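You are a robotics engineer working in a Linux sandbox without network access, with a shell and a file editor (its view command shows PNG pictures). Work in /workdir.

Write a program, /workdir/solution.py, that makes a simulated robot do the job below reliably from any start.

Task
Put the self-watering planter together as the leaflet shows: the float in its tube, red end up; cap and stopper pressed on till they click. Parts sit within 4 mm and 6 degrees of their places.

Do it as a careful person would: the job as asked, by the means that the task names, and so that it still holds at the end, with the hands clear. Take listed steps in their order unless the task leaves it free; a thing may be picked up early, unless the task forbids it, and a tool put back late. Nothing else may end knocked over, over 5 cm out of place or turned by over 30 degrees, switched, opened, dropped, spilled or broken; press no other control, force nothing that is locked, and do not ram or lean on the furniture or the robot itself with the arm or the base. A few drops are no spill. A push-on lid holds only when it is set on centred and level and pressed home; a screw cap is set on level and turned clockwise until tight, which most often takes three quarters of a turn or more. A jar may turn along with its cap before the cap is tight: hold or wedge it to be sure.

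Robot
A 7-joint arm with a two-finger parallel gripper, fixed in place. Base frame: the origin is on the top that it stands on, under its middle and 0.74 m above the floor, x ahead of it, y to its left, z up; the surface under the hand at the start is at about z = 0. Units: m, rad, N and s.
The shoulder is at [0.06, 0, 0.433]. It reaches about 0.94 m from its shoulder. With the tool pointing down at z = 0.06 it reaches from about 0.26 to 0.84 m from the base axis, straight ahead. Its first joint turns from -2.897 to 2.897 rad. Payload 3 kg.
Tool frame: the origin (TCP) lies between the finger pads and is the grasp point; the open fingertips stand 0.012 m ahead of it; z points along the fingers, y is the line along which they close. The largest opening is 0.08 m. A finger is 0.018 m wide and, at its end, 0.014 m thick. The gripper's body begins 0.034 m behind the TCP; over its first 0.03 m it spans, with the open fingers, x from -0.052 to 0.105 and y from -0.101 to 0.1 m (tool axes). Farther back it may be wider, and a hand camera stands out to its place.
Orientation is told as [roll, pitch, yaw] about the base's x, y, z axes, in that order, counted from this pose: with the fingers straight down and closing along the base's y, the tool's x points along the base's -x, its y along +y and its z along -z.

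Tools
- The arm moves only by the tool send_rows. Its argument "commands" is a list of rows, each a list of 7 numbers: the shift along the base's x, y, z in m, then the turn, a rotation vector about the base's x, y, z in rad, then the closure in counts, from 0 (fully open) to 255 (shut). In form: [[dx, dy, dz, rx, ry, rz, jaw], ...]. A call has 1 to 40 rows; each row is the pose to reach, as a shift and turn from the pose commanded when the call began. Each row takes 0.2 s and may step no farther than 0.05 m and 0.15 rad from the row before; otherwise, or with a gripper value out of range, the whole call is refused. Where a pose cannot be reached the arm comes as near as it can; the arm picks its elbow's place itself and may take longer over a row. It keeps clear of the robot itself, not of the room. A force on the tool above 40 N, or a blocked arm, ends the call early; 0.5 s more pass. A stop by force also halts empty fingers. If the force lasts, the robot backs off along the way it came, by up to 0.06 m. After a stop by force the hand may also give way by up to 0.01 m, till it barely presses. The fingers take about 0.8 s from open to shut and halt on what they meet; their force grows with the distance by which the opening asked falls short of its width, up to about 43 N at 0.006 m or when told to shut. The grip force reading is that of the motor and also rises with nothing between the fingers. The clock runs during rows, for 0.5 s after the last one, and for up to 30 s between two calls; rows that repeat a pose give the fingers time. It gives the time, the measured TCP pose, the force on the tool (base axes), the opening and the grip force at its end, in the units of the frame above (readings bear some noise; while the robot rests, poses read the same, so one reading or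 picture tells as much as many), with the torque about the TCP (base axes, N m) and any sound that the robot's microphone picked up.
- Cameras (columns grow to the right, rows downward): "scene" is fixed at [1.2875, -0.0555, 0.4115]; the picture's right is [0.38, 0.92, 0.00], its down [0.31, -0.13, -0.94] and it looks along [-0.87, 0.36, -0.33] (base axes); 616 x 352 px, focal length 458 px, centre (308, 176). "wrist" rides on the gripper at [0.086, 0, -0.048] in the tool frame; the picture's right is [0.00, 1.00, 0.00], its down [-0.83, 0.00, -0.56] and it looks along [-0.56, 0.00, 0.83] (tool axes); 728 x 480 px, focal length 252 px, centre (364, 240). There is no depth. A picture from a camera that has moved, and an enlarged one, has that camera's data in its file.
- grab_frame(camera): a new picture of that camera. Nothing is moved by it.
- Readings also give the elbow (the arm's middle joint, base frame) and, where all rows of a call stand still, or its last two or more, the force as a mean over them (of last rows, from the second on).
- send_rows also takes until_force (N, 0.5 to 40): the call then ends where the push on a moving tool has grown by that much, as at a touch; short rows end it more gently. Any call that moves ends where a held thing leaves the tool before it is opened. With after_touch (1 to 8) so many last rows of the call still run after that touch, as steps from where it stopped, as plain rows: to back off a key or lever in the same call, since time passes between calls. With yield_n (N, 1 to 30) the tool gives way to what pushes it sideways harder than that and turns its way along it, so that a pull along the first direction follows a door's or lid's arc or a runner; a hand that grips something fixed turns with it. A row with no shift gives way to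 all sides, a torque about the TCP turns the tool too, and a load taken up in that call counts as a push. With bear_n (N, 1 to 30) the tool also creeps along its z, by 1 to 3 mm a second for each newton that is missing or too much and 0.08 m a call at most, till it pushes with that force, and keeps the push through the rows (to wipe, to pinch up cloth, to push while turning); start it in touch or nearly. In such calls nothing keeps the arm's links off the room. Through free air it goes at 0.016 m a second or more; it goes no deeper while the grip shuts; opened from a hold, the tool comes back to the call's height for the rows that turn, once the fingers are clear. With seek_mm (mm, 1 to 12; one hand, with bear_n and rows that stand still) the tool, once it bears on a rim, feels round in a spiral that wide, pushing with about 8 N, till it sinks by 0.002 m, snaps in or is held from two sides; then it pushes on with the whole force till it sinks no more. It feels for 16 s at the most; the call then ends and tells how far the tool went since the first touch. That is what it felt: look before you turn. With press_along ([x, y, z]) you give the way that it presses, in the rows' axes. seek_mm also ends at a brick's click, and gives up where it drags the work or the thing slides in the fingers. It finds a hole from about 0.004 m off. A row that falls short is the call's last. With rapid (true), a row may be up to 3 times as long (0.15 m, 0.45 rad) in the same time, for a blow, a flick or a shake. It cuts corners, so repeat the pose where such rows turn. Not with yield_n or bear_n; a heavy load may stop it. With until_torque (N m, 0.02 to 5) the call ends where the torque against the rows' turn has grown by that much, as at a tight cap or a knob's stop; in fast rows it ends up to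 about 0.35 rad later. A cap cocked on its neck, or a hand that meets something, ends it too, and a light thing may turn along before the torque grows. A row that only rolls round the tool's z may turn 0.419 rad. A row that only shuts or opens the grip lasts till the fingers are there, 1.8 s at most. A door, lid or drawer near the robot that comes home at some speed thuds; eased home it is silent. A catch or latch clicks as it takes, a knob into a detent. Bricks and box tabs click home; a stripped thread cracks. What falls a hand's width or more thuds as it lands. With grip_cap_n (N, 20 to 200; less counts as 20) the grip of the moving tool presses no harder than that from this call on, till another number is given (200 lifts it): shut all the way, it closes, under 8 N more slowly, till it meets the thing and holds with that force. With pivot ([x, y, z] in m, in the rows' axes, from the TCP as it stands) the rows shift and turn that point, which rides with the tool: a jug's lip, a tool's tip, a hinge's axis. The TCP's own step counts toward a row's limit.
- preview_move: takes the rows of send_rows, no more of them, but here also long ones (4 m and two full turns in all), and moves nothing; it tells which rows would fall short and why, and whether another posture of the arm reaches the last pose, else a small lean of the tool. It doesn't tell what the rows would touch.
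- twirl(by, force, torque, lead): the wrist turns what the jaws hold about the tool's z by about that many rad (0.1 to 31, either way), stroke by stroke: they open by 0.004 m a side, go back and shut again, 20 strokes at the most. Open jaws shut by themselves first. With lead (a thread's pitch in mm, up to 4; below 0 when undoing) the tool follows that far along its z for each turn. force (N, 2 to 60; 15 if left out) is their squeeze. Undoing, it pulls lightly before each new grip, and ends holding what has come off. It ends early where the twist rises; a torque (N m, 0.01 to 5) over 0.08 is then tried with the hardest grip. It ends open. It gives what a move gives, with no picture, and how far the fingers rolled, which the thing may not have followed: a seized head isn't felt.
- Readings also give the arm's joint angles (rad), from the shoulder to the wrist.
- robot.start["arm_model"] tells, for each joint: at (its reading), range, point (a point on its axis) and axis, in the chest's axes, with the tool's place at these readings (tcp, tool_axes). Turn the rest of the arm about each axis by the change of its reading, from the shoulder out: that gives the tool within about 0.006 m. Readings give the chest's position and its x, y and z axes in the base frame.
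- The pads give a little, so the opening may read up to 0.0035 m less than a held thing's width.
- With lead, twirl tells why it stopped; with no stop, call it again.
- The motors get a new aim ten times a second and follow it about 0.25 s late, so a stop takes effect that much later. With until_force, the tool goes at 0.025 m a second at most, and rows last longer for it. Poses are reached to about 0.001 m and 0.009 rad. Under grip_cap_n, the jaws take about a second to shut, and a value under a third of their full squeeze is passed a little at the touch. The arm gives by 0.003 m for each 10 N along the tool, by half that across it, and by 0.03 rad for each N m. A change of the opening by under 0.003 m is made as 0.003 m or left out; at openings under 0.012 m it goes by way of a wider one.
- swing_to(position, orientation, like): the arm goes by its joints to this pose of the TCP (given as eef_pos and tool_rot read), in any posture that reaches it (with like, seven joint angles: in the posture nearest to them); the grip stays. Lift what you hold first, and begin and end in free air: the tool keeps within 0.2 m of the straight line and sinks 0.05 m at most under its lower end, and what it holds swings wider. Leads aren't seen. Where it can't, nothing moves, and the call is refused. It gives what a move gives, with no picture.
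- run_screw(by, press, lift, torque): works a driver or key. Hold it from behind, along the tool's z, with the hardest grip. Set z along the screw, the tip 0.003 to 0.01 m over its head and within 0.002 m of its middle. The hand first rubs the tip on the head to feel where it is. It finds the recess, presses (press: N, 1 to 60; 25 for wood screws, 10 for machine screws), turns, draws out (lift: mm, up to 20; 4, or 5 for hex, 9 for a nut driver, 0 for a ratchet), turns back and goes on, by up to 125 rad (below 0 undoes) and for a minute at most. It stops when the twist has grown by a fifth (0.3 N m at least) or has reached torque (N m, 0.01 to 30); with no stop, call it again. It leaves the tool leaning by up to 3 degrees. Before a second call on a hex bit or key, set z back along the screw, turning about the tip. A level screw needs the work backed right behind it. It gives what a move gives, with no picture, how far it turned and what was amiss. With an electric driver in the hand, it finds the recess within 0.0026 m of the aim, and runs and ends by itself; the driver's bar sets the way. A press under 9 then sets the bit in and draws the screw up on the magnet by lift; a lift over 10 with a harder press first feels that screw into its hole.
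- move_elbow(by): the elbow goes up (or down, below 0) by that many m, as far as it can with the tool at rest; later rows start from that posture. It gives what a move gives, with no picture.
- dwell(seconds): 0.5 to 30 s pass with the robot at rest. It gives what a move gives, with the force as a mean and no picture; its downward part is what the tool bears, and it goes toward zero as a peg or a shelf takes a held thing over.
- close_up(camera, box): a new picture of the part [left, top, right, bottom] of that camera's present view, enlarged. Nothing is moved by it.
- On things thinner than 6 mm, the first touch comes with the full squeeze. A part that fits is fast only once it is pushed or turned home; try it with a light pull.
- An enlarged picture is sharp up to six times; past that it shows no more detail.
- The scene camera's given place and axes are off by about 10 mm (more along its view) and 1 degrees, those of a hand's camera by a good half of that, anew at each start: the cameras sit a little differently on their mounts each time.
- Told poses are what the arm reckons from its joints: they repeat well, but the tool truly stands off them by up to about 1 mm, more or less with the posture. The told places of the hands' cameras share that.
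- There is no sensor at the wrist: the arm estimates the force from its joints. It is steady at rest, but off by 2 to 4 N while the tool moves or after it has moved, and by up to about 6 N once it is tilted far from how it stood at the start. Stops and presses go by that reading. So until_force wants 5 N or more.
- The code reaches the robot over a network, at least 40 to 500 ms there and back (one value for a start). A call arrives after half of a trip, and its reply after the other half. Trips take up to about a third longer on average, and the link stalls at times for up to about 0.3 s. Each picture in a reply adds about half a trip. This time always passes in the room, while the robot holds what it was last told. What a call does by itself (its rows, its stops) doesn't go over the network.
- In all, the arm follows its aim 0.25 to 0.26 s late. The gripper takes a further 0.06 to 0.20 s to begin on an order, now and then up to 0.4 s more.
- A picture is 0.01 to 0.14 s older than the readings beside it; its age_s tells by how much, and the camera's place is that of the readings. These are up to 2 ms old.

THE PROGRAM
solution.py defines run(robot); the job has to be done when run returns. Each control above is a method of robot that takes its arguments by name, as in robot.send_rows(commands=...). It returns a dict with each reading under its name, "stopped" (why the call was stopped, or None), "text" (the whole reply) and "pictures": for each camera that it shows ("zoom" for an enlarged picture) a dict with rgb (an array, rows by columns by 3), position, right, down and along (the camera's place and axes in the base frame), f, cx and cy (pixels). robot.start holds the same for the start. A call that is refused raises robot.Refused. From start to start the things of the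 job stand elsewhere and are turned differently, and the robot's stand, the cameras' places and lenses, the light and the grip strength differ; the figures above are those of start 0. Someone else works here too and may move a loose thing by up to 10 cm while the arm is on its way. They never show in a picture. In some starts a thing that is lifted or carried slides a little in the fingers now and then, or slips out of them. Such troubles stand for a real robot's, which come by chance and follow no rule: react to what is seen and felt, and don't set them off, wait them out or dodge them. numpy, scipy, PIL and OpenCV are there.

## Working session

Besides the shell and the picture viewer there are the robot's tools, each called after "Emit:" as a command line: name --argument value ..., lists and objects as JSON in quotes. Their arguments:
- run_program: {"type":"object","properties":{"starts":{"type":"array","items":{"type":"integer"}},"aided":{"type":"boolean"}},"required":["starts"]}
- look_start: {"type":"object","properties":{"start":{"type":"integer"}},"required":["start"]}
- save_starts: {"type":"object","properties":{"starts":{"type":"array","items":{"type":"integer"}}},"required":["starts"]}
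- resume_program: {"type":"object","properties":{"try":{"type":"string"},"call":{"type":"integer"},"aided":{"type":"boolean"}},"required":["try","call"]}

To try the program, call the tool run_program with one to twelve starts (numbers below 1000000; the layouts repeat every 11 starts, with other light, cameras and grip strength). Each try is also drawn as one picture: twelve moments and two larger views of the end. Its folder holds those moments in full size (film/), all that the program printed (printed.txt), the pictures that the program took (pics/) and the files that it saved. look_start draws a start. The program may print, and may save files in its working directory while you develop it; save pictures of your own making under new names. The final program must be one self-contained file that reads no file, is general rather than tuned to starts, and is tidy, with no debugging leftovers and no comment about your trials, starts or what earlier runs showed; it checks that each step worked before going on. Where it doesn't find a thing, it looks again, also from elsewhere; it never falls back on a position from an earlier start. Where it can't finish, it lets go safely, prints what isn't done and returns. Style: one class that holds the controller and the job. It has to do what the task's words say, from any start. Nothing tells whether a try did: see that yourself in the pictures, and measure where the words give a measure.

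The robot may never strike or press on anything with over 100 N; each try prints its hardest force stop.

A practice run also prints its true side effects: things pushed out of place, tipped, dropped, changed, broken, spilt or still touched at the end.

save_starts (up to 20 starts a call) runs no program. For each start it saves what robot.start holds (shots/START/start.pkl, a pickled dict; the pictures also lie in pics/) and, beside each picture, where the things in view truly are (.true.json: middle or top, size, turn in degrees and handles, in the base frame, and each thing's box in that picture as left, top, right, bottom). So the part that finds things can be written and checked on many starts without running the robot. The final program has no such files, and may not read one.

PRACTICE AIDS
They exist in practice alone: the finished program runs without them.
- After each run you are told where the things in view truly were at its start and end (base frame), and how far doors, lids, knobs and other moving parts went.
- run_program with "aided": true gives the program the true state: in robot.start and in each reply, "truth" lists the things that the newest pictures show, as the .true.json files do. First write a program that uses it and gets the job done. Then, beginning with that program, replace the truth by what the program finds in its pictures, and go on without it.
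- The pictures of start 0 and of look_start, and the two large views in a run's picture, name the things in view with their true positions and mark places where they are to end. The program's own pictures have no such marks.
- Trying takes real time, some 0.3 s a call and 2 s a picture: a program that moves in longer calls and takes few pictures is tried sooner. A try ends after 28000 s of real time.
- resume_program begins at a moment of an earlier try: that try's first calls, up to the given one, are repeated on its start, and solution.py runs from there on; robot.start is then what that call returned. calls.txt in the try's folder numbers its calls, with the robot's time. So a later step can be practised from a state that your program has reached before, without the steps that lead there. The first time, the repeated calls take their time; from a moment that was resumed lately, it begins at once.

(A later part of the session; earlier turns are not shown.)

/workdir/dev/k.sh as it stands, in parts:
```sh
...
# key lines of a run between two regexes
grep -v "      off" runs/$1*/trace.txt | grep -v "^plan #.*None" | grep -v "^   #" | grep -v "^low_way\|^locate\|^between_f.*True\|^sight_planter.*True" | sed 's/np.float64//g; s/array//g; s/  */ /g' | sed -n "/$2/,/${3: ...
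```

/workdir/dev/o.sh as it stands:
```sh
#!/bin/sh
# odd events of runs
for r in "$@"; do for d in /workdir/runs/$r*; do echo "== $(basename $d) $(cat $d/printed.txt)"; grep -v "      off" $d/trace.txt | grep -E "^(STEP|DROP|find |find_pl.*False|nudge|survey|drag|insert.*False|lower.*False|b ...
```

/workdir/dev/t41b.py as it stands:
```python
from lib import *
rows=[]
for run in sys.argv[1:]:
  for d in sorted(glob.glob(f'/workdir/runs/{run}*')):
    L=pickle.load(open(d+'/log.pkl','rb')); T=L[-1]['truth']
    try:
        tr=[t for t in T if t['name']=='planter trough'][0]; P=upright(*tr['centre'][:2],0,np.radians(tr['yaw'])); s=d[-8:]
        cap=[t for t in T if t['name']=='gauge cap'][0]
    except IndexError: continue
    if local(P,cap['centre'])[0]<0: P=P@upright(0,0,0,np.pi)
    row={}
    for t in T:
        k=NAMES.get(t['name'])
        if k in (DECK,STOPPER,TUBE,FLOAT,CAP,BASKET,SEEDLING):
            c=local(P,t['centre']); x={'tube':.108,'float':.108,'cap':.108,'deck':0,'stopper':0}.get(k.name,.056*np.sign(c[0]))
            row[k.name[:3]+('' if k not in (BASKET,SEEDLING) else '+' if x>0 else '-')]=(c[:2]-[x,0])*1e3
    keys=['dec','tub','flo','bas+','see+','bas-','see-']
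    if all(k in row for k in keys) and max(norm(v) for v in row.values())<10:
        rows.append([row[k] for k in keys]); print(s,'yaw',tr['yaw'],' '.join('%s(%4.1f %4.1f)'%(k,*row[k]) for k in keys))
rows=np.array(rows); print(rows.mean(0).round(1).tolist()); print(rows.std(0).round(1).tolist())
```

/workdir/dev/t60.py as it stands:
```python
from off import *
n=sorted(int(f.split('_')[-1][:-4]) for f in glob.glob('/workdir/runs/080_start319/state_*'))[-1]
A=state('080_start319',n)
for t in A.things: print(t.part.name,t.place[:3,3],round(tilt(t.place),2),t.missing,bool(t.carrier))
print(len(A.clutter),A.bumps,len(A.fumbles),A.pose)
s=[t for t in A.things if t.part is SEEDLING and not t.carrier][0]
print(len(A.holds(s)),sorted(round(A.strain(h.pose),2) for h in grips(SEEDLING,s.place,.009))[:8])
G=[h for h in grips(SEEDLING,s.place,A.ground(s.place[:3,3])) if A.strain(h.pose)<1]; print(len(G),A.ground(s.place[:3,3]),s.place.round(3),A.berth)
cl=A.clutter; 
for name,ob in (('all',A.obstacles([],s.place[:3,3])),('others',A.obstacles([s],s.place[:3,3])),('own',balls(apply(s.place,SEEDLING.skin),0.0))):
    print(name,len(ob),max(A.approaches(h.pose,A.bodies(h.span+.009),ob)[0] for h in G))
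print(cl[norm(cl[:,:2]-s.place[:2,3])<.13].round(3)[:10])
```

```bash
cd /workdir; (cd dev; python3 t41b.py 087); dev/o.sh 087 | cut -c1-700; grep "float" runs/087_start342/trace.txt | grep "^inspect\|^lower" | sed 's/np.float64//g; s/array//g; s/  */ /g' | cut -c1-160; ls runs/087_start342/film
```

```text
start331 yaw 1.0 dec(-1.0  0.0) tub( 0.0  1.1) flo( 0.0  1.1) bas+(-0.0 -1.0) see+(-1.0  0.0) bas-(-1.0 -1.0) see-(-0.0 -0.0)
start332 yaw -3.0 dec( 0.1 -1.0) tub( 1.2 -0.3) flo( 0.2 -1.3) bas+( 1.1 -0.0) see+( 0.1 -1.1) bas-(-1.0 -1.0) see-( 0.0 -1.9)
start333 yaw 4.0 dec( 1.0 -0.1) tub( 0.2 -1.5) flo( 1.3  0.4) bas+( 1.1 -1.0) see+( 1.0 -2.0) bas-( 0.9  0.8) see-( 0.8 -1.2)
start334 yaw 11.0 dec( 1.2  0.8) tub(-0.1 -0.6) flo( 0.9 -0.8) bas+(-0.1 -0.7) see+(-0.3 -1.7) bas-( 1.3  1.5) see-(-0.1 -0.3)
start335 yaw 3.0 dec( 1.0 -0.1) tub( 1.2  0.3) flo( 2.2  0.2) bas+( 2.0 -1.0) see+( 1.1  0.0) bas-( 1.9 -0.2) see-( 0.9 -1.1)
start336 yaw -11.0 dec( 1.2 -0.8) tub( 1.0 -0.2) flo( 2.2 -1.0) bas+( 1.3 -1.1) see+(-0.7 -1.5) bas-( 1.3 -1.5) see-( 0.1 -0.7)
start337 yaw -13.0 dec( 0.0  0.0) tub(-0.3  0.2) flo( 0.7  0.5) bas+( 0.5 -0.3) see+( 1.0 -2.2) bas-(-0.3 -0.7) see-( 1.1 -2.4)
start338 yaw 28.0 dec(-0.5 -0.9) tub( 1.1 -1.4) flo( 0.7 -2.3) bas+(-0.1 -1.4) see+( 0.4 -0.5) bas-(-0.8 -0.4) see-( 1.4 -0.4)
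start339 yaw 8.0 dec( 0.0  0.0) tub( 0.2  1.0) flo( 0.2  1.0) bas+(-1.4  0.4) see+( 0.6  0.1) bas-(-0.7 -1.1) see-( 0.1 -2.2)
start340 yaw -5.0 dec( 1.0  0.1) tub( 1.4  0.5) flo( 0.4  0.4) bas+( 0.2 -0.1) see+(-0.9  0.8) bas-(-0.1 -0.9) see-(-0.0 -1.9)
start341 yaw 2.0 dec(-2.0 -0.9) tub(-1.0 -1.7) flo(-1.0 -0.7) bas+(-2.0 -0.9) see+(-2.0 -0.9) bas-(-1.0 -0.0) see-(-1.1 -1.0)
start342 yaw 1.0 dec( 2.0 -1.0) tub( 2.0  0.1) flo( 3.0  0.1) bas+( 1.0  0.0) see+(-1.0  0.0) bas-(-0.0 -0.0) see-(-1.0 -0.0)
[[0.3, -0.3], [0.6, -0.2], [0.9, -0.2], [0.3, -0.6], [-0.1, -0.7], [0.0, -0.4], [0.2, -1.1]]
[[1.1, 0.6], [0.8, 0.9], [1.1, 1.0], [1.1, 0.5], [0.9, 0.9], [1.0, 0.8], [0.7, 0.8]]
== 087_start331 
survey #23 dec#30 sto#48 tub#67 flo#84 cap#101 bas#120 bas#137 see#155 see#174 
== 087_start332 
survey #27 dec#34 sto#51 tub#79 flo#97 cap#114 bas#132 bas#149 see#167 see#184 nudge #217 True [-0.002 0. 0. 0. 0. 0. ] tube err[-2.8 -0.2 -0.4] nudge #228 True [ 0.001 -0.001 0. 0. 0. 0. ] tube err[ 0.6 0.3 -0.4] 
== 087_start333 
survey #24 dec#31 sto#48 tub#68 flo#88 cap#105 bas#125 bas#142 see#159 see#176 nudge #209 True [-0.001 -0.003 0. 0. 0. 0. ] tube err[-2.3 -4.3 0.2] nudge #224 True [-0.001 -0.003 0. -0. 0. 0. ] seedling err[-1.1 -2.2 1. ] d nudge #237 True [-0.002 -0.002 0. 0.016 0. 0. ] seedling err[-1.6 -1.6 1. ] d 
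== 087_start334 
survey #27 dec#34 sto#51 tub#73 flo#93 cap#110 sight_planter #122 False deck err[ 0.5 0.1 -0.1] dyaw-0.5 sight_planter #128 False deck err[ 0.5 0.1 -0.1] dyaw-0.5 bas#134 bas#151 see#168 nudge #195 True [-0.003 -0.002 0. -0.006 0. 0. ] seedling err[-1.6 -1.8 0.1] d see#196 nudge #228 True [-0.002 -0.001 0. 0. 0. 0. ] tube err[-2. -0.4 -0.6] 
== 087_start335 
survey #24 dec#31 sto#49 tub#70 flo#90 cap#107 sight_planter #119 False deck err[ 1.1 -0.7 0. ] dyaw0.2 sight_planter #125 False deck err[ 1.1 -0.7 0. ] dyaw0.2 bas#131 bas#148 see#165 see#182 nudge #215 True [-0.002 -0.001 0. 0. 0. 0. ] tube err[-1.2 -0.8 -0.5] 
== 087_start336 
survey #26 dec#33 sto#51 tub#71 flo#88 cap#105 bas#123 bas#140 see#157 see#174 nudge #204 True [-0.002 0.001 0. 0. 0. 0. ] tube err[-1.3 0.2 0.3] 
== 087_start337 
survey #26 dec#33 sto#51 tub#71 flo#88 cap#105 bas#122 bas#139 see#156 see#174 
== 087_start338 
survey #24 dec#31 drag #42 deck err[18.3 68.8 0. ] dyaw4.6 find #57 True deck err[-0.1 -1.1 1.4] dyaw-0.5 sto#76 lower #110 False stopper [ 0.7 -1. 5.6] 0 tub#155 lower #188 False tube [-0.2 -1.7 53.9] 0 flo#197 cap#214 bas#232 lower #265 False basket [ 0.1 -0.6 6.7] 0 bas#274 see#291 see#309 nudge #338 True [0.001 0.002 0. 0. 0. 0. ] tube err[-0.1 0.5 -0.2] nudge #349 True [ 0.001 -0.001 0. 0. 0. 0. ] tube err[ 0.5 -2.4 -0.2] 
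== 087_start339 
survey #24 dec#31 sto#48 tub#68 flo#88 cap#105 sight_planter #117 False deck err[ 0.7 -0.1 0.7] dyaw0.5 bas#129 bas#146 see#163 see#182 
== 087_start340 
survey #24 dec#31 sto#48 tub#68 flo#85 cap#102 bas#120 bas#137 see#155 see#172 
== 087_start341 
survey #24 dec#31 #41 left the find #59 True deck err[-1. 1.6 0.3] dyaw0.3 #68 left the find #89 True deck err[-1.2 1.5 1.1] dyaw-0.4 sto#106 tub#126 flo#146 cap#163 bas#181 bas#198 see#215 see#232 
== 087_start342 
survey #23 dec#30 sto#48 tub#68 flo#85 cap#102 bas#121 bas#138 see#155 #165 left the find #179 True seedling err[0.7 0.1 0.2] dyaw-0.1 nudge #204 True [-0.004 0. 0. 0.005 0. 0. ] seedling err[-2.6 1.3 0.2] d see#205 nudge #231 True [-0.003 0. 0. -0.016 0. 0. ] seedling err[-2.7 1. 0.4] d 
lower #99 0.0s (True, 'float', ([ 0.5, -0.2, 30.2]), 31, ([ 2.25, -0.1 , 0. ]))
inspect #102 0.1s (True, 'float@[0.423 0.271 0.058] err[-0.5 2.1 -0.2] tilt0.0/0', ([-0.5, -0.3, 0. ]))
00_0s.png
01_17s.png
02_43s.png
03_81s.png
04_107s.png
05_148s.png
06_196s.png
07_257s.png
08_330s.png
09_435s.png
10_555s.png
11_663s.png
```

```bash
cd /workdir; grep -v "      off" runs/087_start338/trace.txt | sed 's/np.float64//g; s/array//g; s/  */ /g' | awk '/^STEP #76/,/^STEP #197/' | grep -v "^plan\|^low_way" | sed -E 's/ q \[.*\]//; s/ gap [0-9.]+//' | cut -c1-150 | head -130
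```

```text
STEP #76 stopper
 #78 t186 send_ [0.016 0.447 0.147] [ 0.49 0.68 -0. ] G0 F [0.9, 1.8, -1.1] 
 #79 t192 send_ [0.363 0.671 0.086] [ 2.22 -0.32 -0. ] G0 F [-0.6, 0.6, 0.7] 
refresh #80 0.1s (True, 'stopper@[0.353 0.686 0.021] err[-0.5 0.1 -0. ] tilt0.0/0')
 #81 t194 send_ [0.363 0.673 0.086] [ 2.22 -0.32 -0. ] G0 F [-1.0, 1.3, -0.5] 
 #82 t197 send_ [0.353 0.686 0.034] [ 2.22 -0.32 0.01] G0 F [-0.5, 3.0, 0.5] 7 
between_fingers #83 0.1s (np.True_, 'stopper@[0.353 0.686 0.021] err[-0.5 0.1 -0. ] tilt0.0/0')
 #84 t198 send_ [0.353 0.686 0.034] [ 2.22 -0.32 0.01] G38 F [-0.4, 2.9, 0.5] 
 #85 t200 send_ [0.352 0.685 0.051] [ 2.22 -0.31 0. ] G38 F [2.6, 3.1, -0.7] 
pick #85 11.6s (True, 'stopper', '')
 #87 t210 send_ [0.039 0.424 0.132] [ 2.06 -0.32 -0. ] G38 F [1.2, 0.8, 0.6] 
 #88 t211 send_ [0.015 0.447 0.133] [ 2.05 -0.32 -0. ] G38 F [1.6, 2.4, 0.7] 
sight_load #89 0.1s ('stopper@[0.012 0.452 0.117] err[-3.8 5.8 -3.2] tilt2.2/0', (0.75))
sight_planter #89 0.0s (np.True_, 'deck@[0.014 0.448 0.07 ] err[-1.8 1. 0.3] dyaw0.0 tilt0.0/0')
 #90 t214 send_ [0.017 0.443 0.114] [ 2.06 -0.29 0. ] G38 F [2.2, 2.6, 0.8] 15 
 #91 t216 send_ [0.017 0.444 0.107] [ 2.06 -0.28 0. ] G38 F [3.0, 1.5, 0.3] 6 row 7: touch 
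 #92 t217 send_ [0.017 0.444 0.107] [ 2.06 -0.28 0. ] G38 F [3.2, 1.5, -0.3] 6 row 3: touch 
 #93 t218 send_ [0.019 0.443 0.114] [ 2.05 -0.29 0. ] G38 F [1.9, 2.6, -1.1] 15 
 #94 t220 send_ [0.019 0.443 0.107] [ 2.06 -0.29 0. ] G38 F [0.4, 1.4, 1.4] 6 row 6: touch 
 #95 t222 send_ [0.019 0.443 0.107] [ 2.06 -0.29 0. ] G38 F [0.6, 0.6, 2.4] 6 row 4: touch 
 #96 t223 send_ [0.018 0.445 0.114] [ 2.06 -0.29 0. ] G38 F [1.1, 1.3, -1.4] 15 
 #97 t225 send_ [0.018 0.445 0.107] [ 2.06 -0.29 0. ] G38 F [1.3, 1.6, 0.7] 6 row 6: touch 
 #98 t226 send_ [0.017 0.445 0.106] [ 2.06 -0.28 0. ] G38 F [0.7, 3.5, 2.0] 6 row 4: touch 
 #99 t228 send_ [0.017 0.445 0.114] [ 2.06 -0.29 0. ] G38 F [2.0, 2.1, -0.3] 15 
 #100 t230 send_ [0.017 0.445 0.107] [ 2.06 -0.29 0. ] G38 F [3.1, 1.7, 0.4] 6 row 7: touch 
 #101 t231 send_ [0.017 0.445 0.107] [ 2.06 -0.29 0. ] G38 F [1.3, 2.1, -0.6] 6 row 4: touch 
 #102 t232 send_ [0.015 0.443 0.114] [ 2.05 -0.28 0. ] G38 F [0.9, 2.8, -0.8] 15 
 #103 t234 send_ [0.015 0.443 0.107] [ 2.06 -0.28 0. ] G38 F [0.9, 4.5, 0.6] 6 row 6: touch 
 #104 t235 send_ [0.015 0.443 0.107] [ 2.06 -0.28 0. ] G39 F [2.4, 0.8, 7.5] 6 row 4: touch 
 #105 t237 send_ [0.016 0.442 0.115] [ 2.06 -0.28 0. ] G38 F [1.7, 3.2, 0.4] 15 
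 #106 t239 send_ [0.017 0.442 0.107] [ 2.06 -0.28 0. ] G38 F [1.6, 2.8, 0.5] 6 row 6: touch 
 #107 t240 send_ [0.017 0.442 0.107] [ 2.06 -0.28 0. ] G38 F [2.2, 2.7, 1.3] 6 row 4: touch 
 #108 t242 send_ [0.018 0.442 0.114] [ 2.06 -0.28 0. ] G38 F [1.9, 2.6, -1.6] 15 
 #109 t243 send_ [0.018 0.442 0.107] [ 2.06 -0.28 0. ] G39 F [1.6, 2.1, -1.2] 6 row 6: touch 
 #110 t245 send_ [0.018 0.442 0.107] [ 2.06 -0.28 0. ] G38 F [2.9, 3.0, -0.5] 6 row 4: touch 
lower #110 0.1s (False, 'stopper', ([ 0.7, -1. , 5.6]), 0, ([ 2.06, -0.28, 0. ]))
 #111 t246 send_ [0.018 0.442 0.132] [ 2.06 -0.28 0. ] G38 F [1.9, 2.2, -1.4] 
 #113 t249 send_ [0.017 0.443 0.136] [ 2.05 -0.28 0. ] G38 F [1.7, 2.2, 0.2] 
sight_load #114 0.1s ('stopper@[0.014 0.448 0.12 ] err[-3.3 6.4 -3.2] tilt1.4/3', (0.7))
sight_planter #114 0.0s (np.True_, 'deck@[0.015 0.45 0.07 ] err[-0.8 1.6 0.3] dyaw-0.5 tilt0.0/0')
 #115 t252 send_ [0.019 0.444 0.114] [ 2.05 -0.3 0.01] G38 F [0.7, 2.5, -0.3] 15 
 #116 t254 send_ [0.018 0.444 0.107] [ 2.05 -0.3 -0. ] G38 F [-0.3, 3.9, 1.4] 6 row 6: touch 
 #117 t255 send_ [0.018 0.444 0.107] [ 2.05 -0.3 -0. ] G38 F [1.2, 3.6, 1.0] 6 row 3: touch 
 #118 t256 send_ [0.02 0.444 0.114] [ 2.05 -0.31 -0. ] G38 F [0.8, 1.8, 0.9] 15 
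 #119 t258 send_ [0.021 0.444 0.107] [ 2.05 -0.31 -0. ] G38 F [-0.5, 3.7, 1.7] 6 row 6: touch 
 #120 t260 send_ [0.021 0.444 0.107] [ 2.05 -0.31 -0. ] G38 F [-0.2, 2.6, 0.9] 6 row 4: touch 
 #121 t261 send_ [0.02 0.446 0.114] [ 2.04 -0.31 0.01] G38 F [0.3, 2.2, 0.9] 15 
 #122 t263 send_ [0.02 0.446 0.107] [ 2.05 -0.3 0.01] G38 F [1.2, 1.9, -0.7] 6 row 6: touch 
 #123 t264 send_ [0.02 0.446 0.107] [ 2.05 -0.3 0.01] G38 F [0.5, 1.8, -0.1] 6 row 4: touch 
 #124 t266 send_ [0.017 0.446 0.114] [ 2.05 -0.3 -0. ] G38 F [2.5, 1.3, -0.3] 15 
 #125 t268 send_ [0.018 0.446 0.106] [ 2.05 -0.31 -0. ] G38 F [3.0, 2.1, 1.4] 6 row 6: touch 
 #126 t269 send_ [0.018 0.446 0.106] [ 2.05 -0.31 -0. ] G38 F [1.6, 1.6, 2.4] 6 row 4: touch 
 #127 t270 send_ [0.017 0.444 0.114] [ 2.06 -0.3 -0. ] G38 F [1.1, 1.9, 0.0] 15 
 #128 t272 send_ [0.016 0.444 0.107] [ 2.05 -0.31 -0. ] G38 F [1.0, 1.2, -0.8] 6 row 7: touch 
 #129 t274 send_ [0.016 0.444 0.107] [ 2.05 -0.31 -0. ] G38 F [1.6, 1.4, -1.2] 6 row 4: touch 
 #130 t275 send_ [0.018 0.442 0.114] [ 2.04 -0.3 0.01] G38 F [1.3, 3.5, 0.6] 15 
 #131 t277 send_ [0.017 0.443 0.107] [ 2.06 -0.3 -0. ] G38 F [0.9, 2.0, -0.3] 6 row 6: touch 
 #132 t278 send_ [0.017 0.443 0.107] [ 2.06 -0.3 -0. ] G38 F [1.6, 2.8, 0.3] 6 row 3: touch 
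 #133 t280 send_ [0.02 0.442 0.114] [ 2.05 -0.31 -0. ] G38 F [-0.3, 2.8, -0.3] 15 
 #134 t281 send_ [0.02 0.443 0.107] [ 2.05 -0.31 -0. ] G38 F [0.9, 3.7, 0.8] 6 row 6: touch 
 #135 t283 send_ [0.02 0.443 0.107] [ 2.05 -0.31 -0. ] G38 F [1.0, 3.6, 1.6] 6 row 3: touch 
 #136 t284 send_ [0.021 0.444 0.114] [ 2.04 -0.3 0.01] G38 F [1.0, 1.8, 0.6] 15 
 #137 t286 send_ [0.021 0.444 0.107] [ 2.05 -0.3 0. ] G38 F [0.5, 2.4, -0.3] 6 row 7: touch 
 #138 t287 send_ [0.021 0.444 0.107] [ 2.05 -0.3 0. ] G38 F [-0.1, 1.5, 0.5] 6 row 3: touch 
 #139 t289 send_ [0.021 0.446 0.114] [ 2.06 -0.31 -0. ] G38 F [1.5, 2.3, -0.2] 15 
 #140 t290 send_ [0.021 0.446 0.107] [ 2.06 -0.31 -0. ] G38 F [1.7, 0.7, -0.3] 6 row 6: touch 
 #141 t292 send_ [0.021 0.446 0.107] [ 2.04 -0.31 0. ] G38 F [1.5, 2.0, -0.6] 6 row 3: touch 
 #142 t293 send_ [0.02 0.447 0.114] [ 2.05 -0.3 0. ] G37 F [1.1, 4.0, -1.2] 15 
 #143 t295 send_ [0.02 0.447 0.107] [ 2.05 -0.31 -0. ] G38 F [0.5, 3.1, 0.1] 6 row 6: touch 
 #144 t296 send_ [0.021 0.447 0.107] [ 2.05 -0.31 -0. ] G38 F [0.5, 2.6, 1.1] 6 row 4: touch 
 #145 t298 send_ [0.018 0.447 0.114] [ 2.05 -0.31 -0. ] G38 F [1.0, 2.5, 0.1] 15 
 #146 t299 send_ [0.018 0.447 0.107] [ 2.05 -0.31 0. ] G38 F [1.6, 1.8, -0.2] 6 row 6: touch 
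 #147 t301 send_ [0.018 0.447 0.106] [ 2.05 -0.31 0. ] G38 F [2.1, 1.4, 0.5] 6 row 3: touch 
 #148 t302 send_ [0.017 0.447 0.114] [ 2.06 -0.31 -0. ] G38 F [1.6, 0.6, -0.7] 15 
 #149 t304 send_ [0.017 0.448 0.101] [ 2.05 -0.31 -0. ] G38 F [2.5, 3.5, 0.7] 6 row 9: touch 
 #150 t307 send_ [0.017 0.448 0.098] [ 2.05 -0.31 -0. ] G38 F [0.0, 3.6, 8.7] 12 
 #151 t307 send_ [0.017 0.448 0.099] [ 2.05 -0.31 -0. ] G38 F [-0.3, 4.3, 4.3] 
 #152 t310 send_ [0.017 0.449 0.097] [ 2.05 -0.32 -0. ] G38 F [1.0, 5.0, -1.2] 20 snap row 8: touch 
lower #152 0.1s (True, 'stopper', ([-1.7, 4.6, -3.9]), 0, ([ 2.05, -0.31, 0. ]))
 #153 t311 send_ [0.017 0.448 0.097] [ 2.05 -0.3 -0. ] G0 F [1.6, 2.0, -0.2] 
 #154 t313 send_ [0.017 0.447 0.162] [ 2.05 -0.3 -0. ] G0 F [2.1, 1.6, -0.3] 
insert #154 3.6s (True, 'stopper')
inspect #155 0.1s (True, 'stopper@[0.013 0.454 0.085] err[-3.5 6.2 1.3] tilt0.0/0', ([0.5, 4.8, 0. ]))
press_home #155 0.0s (True, True)
STEP #155 tube
 #157 t323 send_ [0.017 0.447 0.162] [ 2.05 -0.3 -0. ] G0 F [2.1, 1.6, -0.4] 
 #158 t326 send_ [0.219 0.551 0.155] [ 2.08 -0. -0. ] G0 F [1.0, 1.9, 0.0] 
refresh #159 0.2s (True, 'tube@[0.218 0.551 0.061] err[-0.9 -0.6 -0. ] tilt0.0/0')
 #160 t327 send_ [0.218 0.552 0.155] [ 2.08 0. -0. ] G0 F [0.9, 2.8, -0.2] 
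 #161 t331 send_ [0.217 0.552 0.1 ] [2.08 0. 0. ] G0 F [1.5, 2.9, -0.8] 7 
between_fingers #162 0.1s (np.True_, 'tube@[0.218 0.551 0.061] err[-0.9 -0.6 -0. ] tilt0.0/0')
 #163 t332 send_ [0.217 0.552 0.1 ] [2.08 0. 0. ] G38 F [2.0, 3.3, -1.1] 
 #164 t334 send_ [0.218 0.551 0.144] [2.08 0. 0.01] G38 F [1.2, 3.2, -1.8] 
pick #164 9.5s (True, 'tube', '')
 #166 t339 send_ [0.111 0.499 0.18 ] [ 2.04 -0. -0.01] G38 F [2.0, 1.4, 0.7] 
sight_load #167 0.2s ('tube@[0.112 0.501 0.122] err[-1.7 -0.2 -0.4] tilt1.0/4', (0.68))
sight_planter #167 0.1s (np.True_, 'deck@[0.016 0.448 0.07 ] err[-0.9 -0.4 0.3] dyaw-0.3 tilt0.0/0')
 #168 t341 send_ [0.111 0.498 0.178] [2.05 0.02 0. ] G38 F [2.3, 1.6, 0.8] 15 
 #169 t342 send_ [0.11 0.498 0.174] [2.05 0.02 0. ] G38 F [1.5, 2.0, 1.9] 6 row 6: touch 
 #170 t344 send_ [0.111 0.498 0.174] [2.05 0.02 0. ] G38 F [1.0, 2.4, 1.3] 6 row 4: touch 
 #171 t345 send_ [0.112 0.497 0.177] [2.05 0.02 0. ] G38 F [0.1, 2.7, -0.1] 15 
 #172 t347 send_ [0.112 0.498 0.174] [2.05 0.02 0. ] G38 F [0.4, 2.4, 0.6] 6 row 4: touch 
 #173 t348 send_ [0.112 0.498 0.174] [2.05 0.02 0. ] G38 F [1.2, 0.2, -0.3] 6 row 4: touch 
 #174 t350 send_ [0.112 0.498 0.178] [ 2.05 0.01 -0.01] G38 F [1.6, 2.6, -1.8] 15 
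 #175 t351 send_ [0.111 0.499 0.174] [ 2.05 0.01 -0.01] G38 F [1.1, 1.7, -0.2] 6 row 5: touch 
 #176 t352 send_ [0.111 0.499 0.174] [ 2.05 0.01 -0.01] G38 F [2.0, 0.5, -0.6] 6 row 4: touch 
 #177 t354 send_ [0.109 0.498 0.177] [2.05 0.02 0. ] G38 F [2.2, 3.6, -0.4] 15 
 #178 t355 send_ [0.11 0.5 0.174] [2.05 0.02 0. ] G38 F [0.4, 1.4, 0.3] 6 row 6: touch 
 #179 t357 send_ [0.109 0.499 0.174] [2.05 0.02 0. ] G38 F [-0.2, 0.5, 0.5] 6 row 4: touch 
 #180 t358 send_ [0.109 0.497 0.177] [2.05 0.02 0. ] G38 F [1.3, 3.0, -1.1] 15 
 #181 t360 send_ [0.109 0.498 0.174] [2.05 0.02 0. ] G38 F [1.4, 1.7, -1.1] 6 row 5: touch 
 #182 t361 send_ [0.109 0.498 0.174] [2.05 0.02 0. ] G38 F [0.2, 0.9, -0.5] 6 row 4: touch 
 #183 t362 send_ [0.11 0.495 0.178] [2.05 0.01 0. ] G38 F [1.7, 2.2, -0.3] 15 
 #184 t364 send_ [0.11 0.495 0.174] [2.05 0.02 0. ] G38 F [0.7, 3.2, 0.7] 6 row 4: touch 
 #185 t365 send_ [0.11 0.496 0.174] [2.05 0.02 0. ] G38 F [2.0, 3.2, 0.5] 6 row 4: touch 
 #186 t367 send_ [0.11 0.495 0.177] [2.05 0.02 0. ] G38 F [0.5, 2.6, 0.6] 15 
 #187 t368 send_ [0.111 0.496 0.174] [ 2.06 0.02 -0. ] G38 F [0.0, 1.6, 1.5] 6 row 5: touch 
 #188 t370 send_ [0.11 0.496 0.174] [2.06 0.02 0. ] G38 F [1.1, 2.8, 1.7] 6 row 4: touch 
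lower #188 0.1s (False, 'tube', ([-0.2, -1.7, 53.9]), 0, ([2.05, 0.01, 0. ]))
 #189 t371 send_ [0.11 0.496 0.179] [ 2.06 0.02 -0. ] G38 F [1.1, 1.7, -0.6] 
 #191 t373 send_ [0.111 0.498 0.199] [2.05 0.02 0. ] G38 F [0.6, 1.2, -1.2] 
sight_load #192 0.2s ('tube@[0.114 0.491 0.142] err[-1.4 0.7 0.6] tilt8.1/10', (0.91))
sight_planter #192 0.1s (np.True_, 'deck@[0.016 0.448 0.07 ] err[-1.1 -0.3 0.3] dyaw-0.3 tilt0.0/0')
 #193 t376 send_ [0.112 0.498 0.177] [ 2.05 -0.13 -0. ] G38 F [1.8, 3.0, 0.2] 15 
 #194 t382 send_ [0.113 0.497 0.12 ] [ 2.05 -0.13 0. ] G38 F [0.5, 3.0, 1.8] 6 row 26: touch 
lower #194 0.0s (True, 'tube', ([ 0.3, -0.5, 1. ]), 0, ([ 2.05, -0.12, 0. ]))
 #195 t383 send_ [0.113 0.497 0.12 ] [ 2.05 -0.13 0. ] G0 F [0.3, 3.1, 1.1] 
 #196 t385 send_ [0.112 0.497 0.185] [ 2.05 -0.13 0. ] G0 F [1.5, 2.9, -1.6] 
insert #196 3.3s (True, 'tube')
inspect #197 0.1s (True, 'tube@[0.112 0.497 0.062] err[-1.2 0.4 -0.2] tilt0.0/0', ([ 0. , -0.5, 0. ]))
```

```bash
cd /workdir; cat dev/show.py | head -40; sed -n '/^def align/,/^def /p;/^def support/,/^def /p;/^def edge/,/^def /p' src/c_vision.py; grep -n "^def " src/c_vision.py
```

```text
exec(open('/workdir/dev/lib.py').read())
# show.py run cols scale call...   (outlines as believed before the picture)
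run,cols,scale=sys.argv[1],int(sys.argv[2]),float(sys.argv[3]); ALL=[int(e['tag'][1:]) for e in pickle.load(open(glob.glob(f'/workdir/runs/{run}*/log.pkl')[0],'rb')) if 'scene' not in e['pics']]
tags=['c%d'%min(ALL,key=lambda n:abs(n-int(t))) for t in sys.argv[4:]]
V=load(run,tags=tags); ims=[]
for t in tags:
    v=V[t]; e=v.e
    items=[(PARTS[n],p) for n,p in e['places'] if p is not None and n!='board' and local(v.eye,p[:3,3])[2]>0.03]
    if e['held']: items.append((PARTS[e['held']],v.tool@e['grasp']))
    im=draw(v,[] if os.environ.get('RAW') else items); cv2.putText(im,t,(5,25),0,0.8,(255,0,0),2); ims.append(im)
sheet(ims,cols,scale)
def support(view, looks, place):
    """The share of a silhouette that the picture bears out; it counts less where little of it is in sight."""
    line = outline(view, looks, place)
    own = line.colours != 'clear'
    if own.sum() < 12:
        return 0.0
    slack = max(view.grain, 0.001 * view.f / local(view.eye, place[:3, 3])[2])
    return np.mean(abs(find_edges(view, line, 0.0012)[own]) < slack) * min(1, line.share / 0.6)


def edge_terms(view, looks, place, reach):
def edge_terms(view, looks, place, reach):
    """Misfits of an outline, the points they belong to, and how a shift of each point changes its misfit."""
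    line = outline(view, looks, place)
    if len(line.points) < 10:
        return np.zeros(0), np.zeros((0, 3)), np.zeros((0, 3))
    misfit = find_edges(view, line, reach)
    found = np.isfinite(misfit)
    seen, normals = local(view.eye, line.points[found]), line.normals[found]
    gradient = np.c_[normals, -(normals * seen[:, :2]).sum(1) / seen[:, 2]] * view.f / seen[:, 2:]
    return misfit[found] / view.grain, line.points[found], gradient @ view.eye[:3, :3].T / view.grain


def motion_terms(points, gradient, pivot):
def align(views, looks, place, give, reach=0.004, pivot=None):
    """Moves a silhouette onto the edges in the views, by shifts and turns in the pivot's frame."""
    pivot = upright(*apply(place, looks.middle)) if pivot is None else pivot
    if looks.name != 'seedling':
        return pulled(views, looks, place, give, reach, pivot)
    fits = (pulled(views, looks, place @ upright(0, 0, 0, flip), give, reach, pivot) for flip in (0, np.pi))
    return max(fits, key=lambda fit: sum(support(view, looks, fit) for view in views))


def pulled(views, looks, place, give, reach, pivot):
24:def colour_cast(rgb):
31:def make_view(picture, gains, mount):
42:def screened(view, bodies):
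56:def rays(view, pixels):
61:def project(view, points):
66:def in_sight(view, points):
74:def sample(image, pixels):
81:def likeness(view, colour):
91:def veiled(inside, outside):
97:def blinded(view, colours, things):
107:def polygon_sides(polygon):
115:def within(polygon, pixels):
119:def outline(view, looks, place, count=140):
154:def find_edges(view, line, reach):
179:def support(view, looks, place):
189:def edge_terms(view, looks, place, reach):
201:def motion_terms(points, gradient, pivot):
206:def nudged(place, pivot, step):
210:def robust_step(terms, misfit, give, moved, scale):
219:def align(views, looks, place, give, reach=0.004, pivot=None):
228:def pulled(views, looks, place, give, reach, pivot):
240:def contrast(view, looks, place, shifts=np.zeros((1, 3)), colours=None):
254:def search_step(looks):
258:def colour_scores(view, looks, rest, grid):
271:def glass_scores(view, looks, rest, grid):
276:def matches(view, looks, rests, near, radius):
291:def settled(view, looks, place, level):
297:def coloured_share(views, colour, points):
304:def end_on(view, place):
310:def mouth_shade(view, place):
318:def right_way(views, looks, place):
333:def detect(view, looks, rests, near, radius, ground=lambda point: 0.0):
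349:def board_places(view, near):
355:def fill(views, looks, middles, turns):
372:def glass_fill(views, looks, middles, turns):
395:def snug(views, looks, hints):
412:def locate(views, looks, hints, ground):
439:def pad_terms(view, reach):
447:def calibrate(sightings, mount):
475:def raised_points(first, second):
```

```bash
cd /workdir; python3 dev/show.py 087_start338 2 1 89 114 167 192; cat dev/lib.py | head -60
```

```text
import pickle,glob,sys,time,os,json
src=''.join(open(f).read() for f in sorted(glob.glob('/workdir/src/*.py')))
exec(compile(src,'/workdir/v/all.py','exec'),globals()); open('/workdir/v/all.py','w').write(src)
np.set_printoptions(precision=3,suppress=True,linewidth=170)
NAMES={'planter trough':TROUGH,'planter deck':DECK,'filler stopper':STOPPER,'gauge tube':TUBE,'gauge float':FLOAT,'gauge cap':CAP,'net basket':BASKET,'seedling plug':SEEDLING,'seedling board':BOARD}
PARTS={p.name:p for p in NAMES.values()}
def load(run,mount=None,tags=None):
    L=pickle.load(open(glob.glob(f'/workdir/runs/{run}*/log.pkl')[0],'rb')); out={}; gains=None
    for e in L:
        p=e['pics'].get('zoom') or e['pics'].get('wrist')
        if p is None or 'scene' in e['pics']: continue
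        if gains is None and 'gains' not in e: gains=colour_cast(p['rgb'])
        if tags and e['tag'] not in tags: continue
        if isinstance(p['rgb'],bytes): p['rgb']=cv2.imdecode(np.frombuffer(p['rgb'],'u1'),1)
        T=frame(e['pos'],Rotation.from_euler('xyz',e['rot']).as_matrix()@FINGERS_DOWN)
        v=screened(make_view(p,e.get('gains',gains),e['mount'] if mount is None else mount),[(T,finger_boxes(e['gap'])),(np.eye(4),[MOUNTING_PLATE,POLE])]); v.truth=e['truth']; v.tool=T; v.gap=e['gap']; v.e=e
        tag=e['tag']
        while tag in out: tag+="'"
        out[tag]=v
    return out
def true_places(v,part):
    return [upright(t['centre'][0],t['centre'][1],t['foot_top_z'][0],np.radians(t['yaw'])) for t in v.truth if NAMES.get(t['name']) is part]
def draw(v,items,im=None):
    im=np.ascontiguousarray(np.clip(v.rgb,0,255).astype('u1')) if im is None else im
    for part,place in items:
        for u in project(v,outline(v,part,place).points): cv2.circle(im,tuple(np.round(u*16).astype(int).tolist()),int(10*v.grain),(255,0,255),-1,cv2.LINE_AA,4)
    return im
def fit(i,w=728,h=480):
    s=min(w/i.shape[1],h/i.shape[0]); i=cv2.resize(i,None,fx=s,fy=s,interpolation=cv2.INTER_AREA)[:h,:w]; o=np.zeros((h,w,3),'u1'); o[:i.shape[0],:i.shape[1]]=i; return o
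def sheet(ims,cols,scale=1,out='/workdir/v/a.png'):
    ims=[fit(i,int(728*scale),int(480*scale)) for i in ims]
    while len(ims)%cols: ims.append(ims[0]*0)
    cv2.imwrite(out,np.vstack([np.hstack(ims[i:i+cols]) for i in range(0,len(ims),cols)])[:,:,::-1])
def raw_pics(run):
    out={}
    for f in sorted(glob.glob(f'/workdir/runs/{run}*/pics/*.png')):
        j=json.load(open(f[:-3]+'json')); j['rgb']=cv2.imread(f)[:,:,::-1].copy(); out[os.path.basename(f)[:-4]]=j
    return out
```

View /workdir/v/a.png

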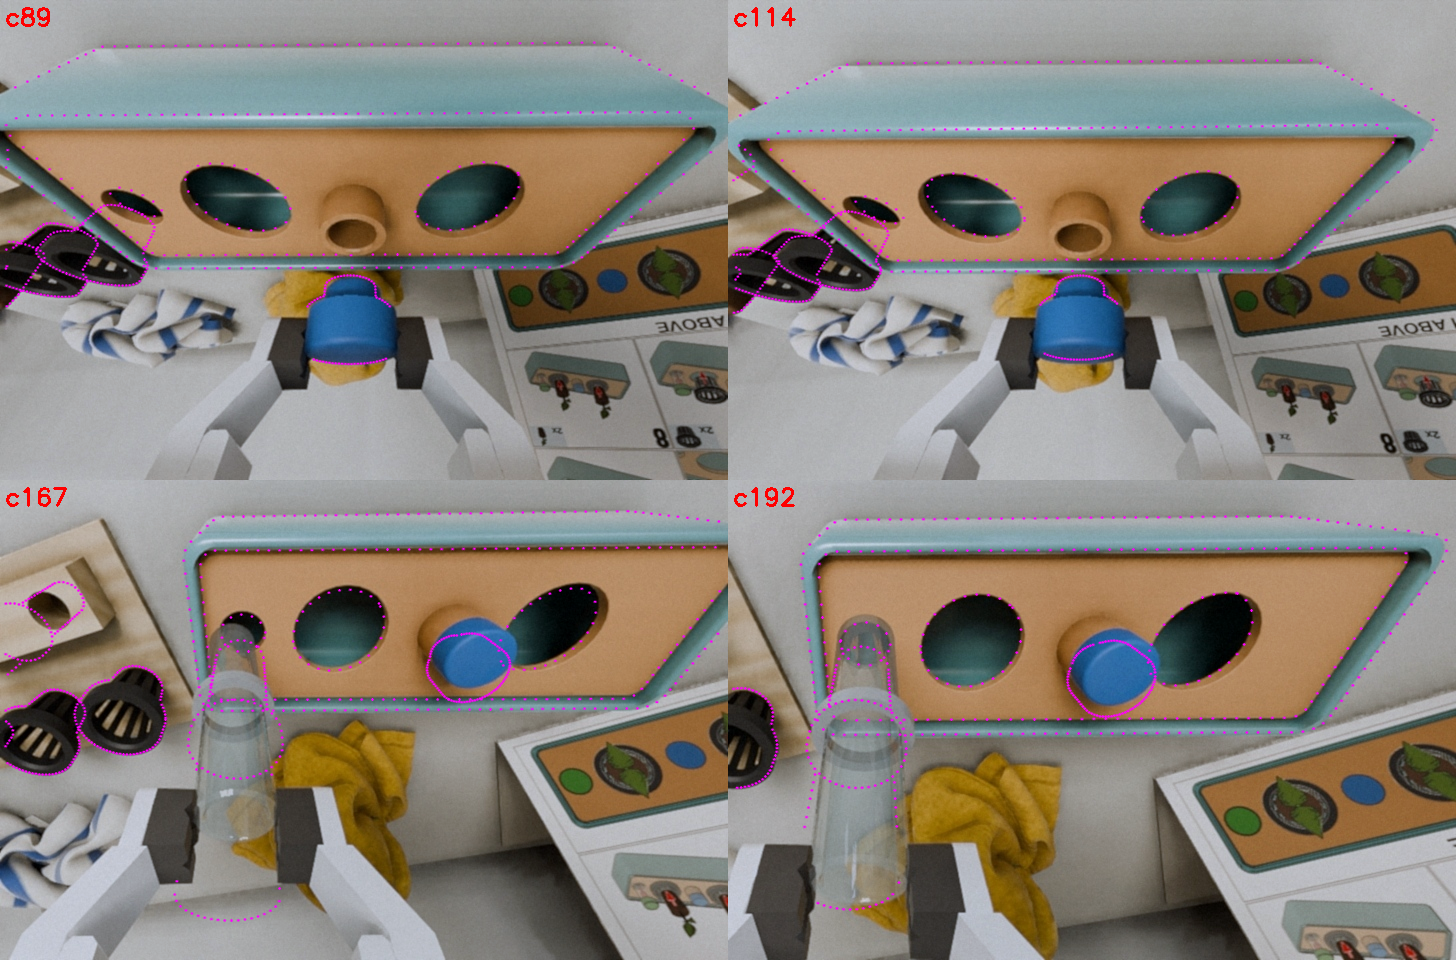

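```bash
cd /workdir; sed -n 74,238p src/c_vision.py | grep -v "^$"; ls dev/t5[3-9].py dev/t60.py | xargs grep -l "sight_load\|swings"
```

```text
def sample(image, pixels):
    flat = pixels.reshape(-1, 2).astype(np.float32)
    padded = np.resize(flat, (len(flat) // 1024 + 1, 1024, 2))
    values = cv2.remap(image, padded, None, cv2.INTER_LINEAR, borderMode=cv2.BORDER_REPLICATE)
    return values.reshape(-1, *image.shape[2:])[:len(flat)].reshape(*pixels.shape[:-1], *image.shape[2:])
def likeness(view, colour):
    if not view.maps:
        smooth = view.maps['smooth'] = cv2.GaussianBlur(view.rgb, (0, 0), 0.6 * view.grain)
        log = np.log(smooth + 6)
        view.maps['tones'] = log[..., 0] - log[..., 1], log[..., 2] - log[..., 1], smooth.mean(-1)
    if colour not in view.maps:
        view.maps[colour] = COLOURS[colour](*view.maps['tones']).astype(np.float32)
    return view.maps[colour]
def veiled(inside, outside):
    """How much colours look like their neighbours seen through the clear tube."""
    seen, expected = (step - 0.7 * step.mean(-1, keepdims=True) for step in (inside - outside, 0.55 * (HAZE - outside)))
    return np.maximum(2 * (seen * expected).sum(-1) / (norm(seen) ** 2 + norm(expected) ** 2 + 10), 0)
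def blinded(view, colours, things):
    """The view, blind to these colours where they belong to the things, given as (looks, place)."""
    for looks, place in things:
        for solid, colour in looks.solids:
            if colour in colours:
                hull = cv2.convexHull(project(view, apply(place, solid)).round().astype(np.int32))
                cv2.polylines(cv2.fillConvexPoly(likeness(view, colour), hull, 0), [hull], True, 0, 3)
    return view
def polygon_sides(polygon):
    """Length and outward normal of each side."""
    sides = np.roll(polygon, -1, 0) - polygon
    lengths = norm(sides) + 1e-9
    normals = sides[:, ::-1] * [1, -1] / lengths[:, None]
    return lengths, normals * np.sign(((polygon - polygon.mean(0)) * normals).sum())
def within(polygon, pixels):
    return ((pixels[:, None] - polygon) * polygon_sides(polygon)[1]).sum(-1).max(1) < 0.5
def outline(view, looks, place, count=140):
    """A silhouette as far as it is in sight: its points, their outward normals in the picture and their colours."""
    loops = []
    for solid, colour in looks.solids:
        points = apply(place, solid)
        hull = cv2.convexHull(project(view, points).astype(np.float32), returnPoints=False)[:, 0]
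        loops.append((points[hull], colour, None))
    covers = [project(view, loop[0]) for loop in loops]
    for rims in looks.holes:
        for rim, other in (rims, rims[::-1]):
            loops.append((apply(place, rim), looks.colour, project(view, apply(place, other))))
    spacing = sum(polygon_sides(cover)[0].sum() for cover in covers) / count
    out = []
    for index, (loop, colour, opening) in enumerate(loops):
        lengths, normals = polygon_sides(project(view, loop))
        ends = np.cumsum(lengths)
        along = np.arange(spacing / 2, ends[-1], spacing)
        side = np.searchsorted(ends, along)
        share = ((ends[side] - along) / lengths[side])[:, None]
        points, normals = loop[side] * share + np.roll(loop, -1, 0)[side] * (1 - share), normals[side]
        pixels, keep = project(view, points), np.ones(len(side), bool)
        for other, cover in enumerate(covers):
            if other != (index if opening is None else 0) and loops[other][1] not in ('clear', 'glass'):
                keep &= ~within(cover, pixels)
        if opening is not None:
            keep, normals = keep & within(opening, pixels), -normals
        if looks.sunk and index == 0:
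            keep &= ((project(view, points + 0.007 * UP) - pixels) * normals).sum(1) > 0
        out.append((points[keep], normals[keep], np.full(keep.sum(), colour)))
    points, normals, colours = (np.concatenate(column) for column in zip(*out))
    seen = in_sight(view, points)
    return SimpleNamespace(points=points[seen], normals=normals[seen], colours=colours[seen],
                           share=seen.sum() / max(len(seen), 1))
def find_edges(view, line, reach):
    """How far (pixels) the picture's edge lies from each point of an outline, up to reach (m); nan where none shows."""
    pitch = view.grain / 2
    steps = int(max(reach * view.f / np.median(local(view.eye, line.points)[:, 2]) / pitch, 3)) + 6
    offsets = np.arange(-steps, steps + 1) * pitch
    pixels = project(view, line.points)[:, None] + offsets[:, None] * line.normals[:, None]
    sideways = 3 * pitch * line.normals[:, None, ::-1] * [1, -1]
    profile = sum(sample(view.rgb, pixels + k * sideways) for k in (-1, 0, 1)) / 3
    slope = norm(profile[:, 8:-4] - profile[:, 4:-8])
    change = np.ones_like(slope)
    for colour in set(line.colours) & COLOURS.keys():
        like = sample(likeness(view, colour), pixels[line.colours == colour])
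        change[line.colours == colour] = (like[:, :-12] + like[:, 2:-10] - like[:, 12:] - like[:, 10:-2]) / 2
    glass = line.colours == 'glass'
    change[glass] = veiled(profile[glass, :-12], profile[glass, 12:]) - 0.2
    offsets = offsets[6:-6]
    peak = np.zeros(slope.shape, bool)
    peak[:, 1:-1] = (slope[:, 1:-1] >= slope[:, :-2]) & (slope[:, 1:-1] > slope[:, 2:])
    merit = (peak & (change > 0.3) & (slope > 7)) * change * np.sqrt(slope) * (1 - 0.5 * abs(offsets) / offsets[-1])
    rows, best = np.arange(len(slope)), np.clip(merit.argmax(1), 1, len(offsets) - 2)
    before, at, after = (slope[rows, best + k] for k in (-1, 0, 1))
    fine = 0.5 * (before - after) / np.minimum(before - 2 * at + after, -1e-6)
    return np.where(merit.max(1) > 0, offsets[best] + pitch * fine, np.nan)
def support(view, looks, place):
    """The share of a silhouette that the picture bears out; it counts less where little of it is in sight."""
    line = outline(view, looks, place)
    own = line.colours != 'clear'
    if own.sum() < 12:
        return 0.0
    slack = max(view.grain, 0.001 * view.f / local(view.eye, place[:3, 3])[2])
    return np.mean(abs(find_edges(view, line, 0.0012)[own]) < slack) * min(1, line.share / 0.6)
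def edge_terms(view, looks, place, reach):
    """Misfits of an outline, the points they belong to, and how a shift of each point changes its misfit."""
    line = outline(view, looks, place)
    if len(line.points) < 10:
        return np.zeros(0), np.zeros((0, 3)), np.zeros((0, 3))
    misfit = find_edges(view, line, reach)
    found = np.isfinite(misfit)
    seen, normals = local(view.eye, line.points[found]), line.normals[found]
    gradient = np.c_[normals, -(normals * seen[:, :2]).sum(1) / seen[:, 2]] * view.f / seen[:, 2:]
    return misfit[found] / view.grain, line.points[found], gradient @ view.eye[:3, :3].T / view.grain
def motion_terms(points, gradient, pivot):
    gradient = gradient @ pivot[:3, :3]
    return np.c_[gradient, np.cross(local(pivot, points), gradient)]
def nudged(place, pivot, step):
    return pivot @ frame(step[:3], turn(step[3:])) @ np.linalg.inv(pivot) @ place
def robust_step(terms, misfit, give, moved, scale):
    """One reweighted least-squares step; give is how far each unknown is expected to stray from where it began."""
    terms, step = terms * give, np.zeros(len(give))
    for _ in range(5):
        weighted = terms.T / (1 + ((misfit - terms @ step) / scale) ** 2)
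        step = np.linalg.solve(weighted @ terms + np.eye(len(give)), weighted @ misfit - moved / (give + 1e-12))
    return step * give
def align(views, looks, place, give, reach=0.004, pivot=None):
    """Moves a silhouette onto the edges in the views, by shifts and turns in the pivot's frame."""
    pivot = upright(*apply(place, looks.middle)) if pivot is None else pivot
    if looks.name != 'seedling':
        return pulled(views, looks, place, give, reach, pivot)
    fits = (pulled(views, looks, place @ upright(0, 0, 0, flip), give, reach, pivot) for flip in (0, np.pi))
    return max(fits, key=lambda fit: sum(support(view, looks, fit) for view in views))
def pulled(views, looks, place, give, reach, pivot):
    give, moved = np.array(give, float), np.zeros(6)
    for share in (1, 0.7, 0.4, 0.2, 0.1):
        terms = [edge_terms(view, looks, place, reach * share) for view in views]
        misfit, points, gradient = map(np.concatenate, zip(*terms))
        if len(misfit) > 10:
            step = robust_step(motion_terms(points, gradient, pivot), misfit, give, moved,
                               max(0.4, np.median(abs(misfit))))
            place, moved = nudged(place, pivot, step), moved + step
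    return place
dev/t54.py
```

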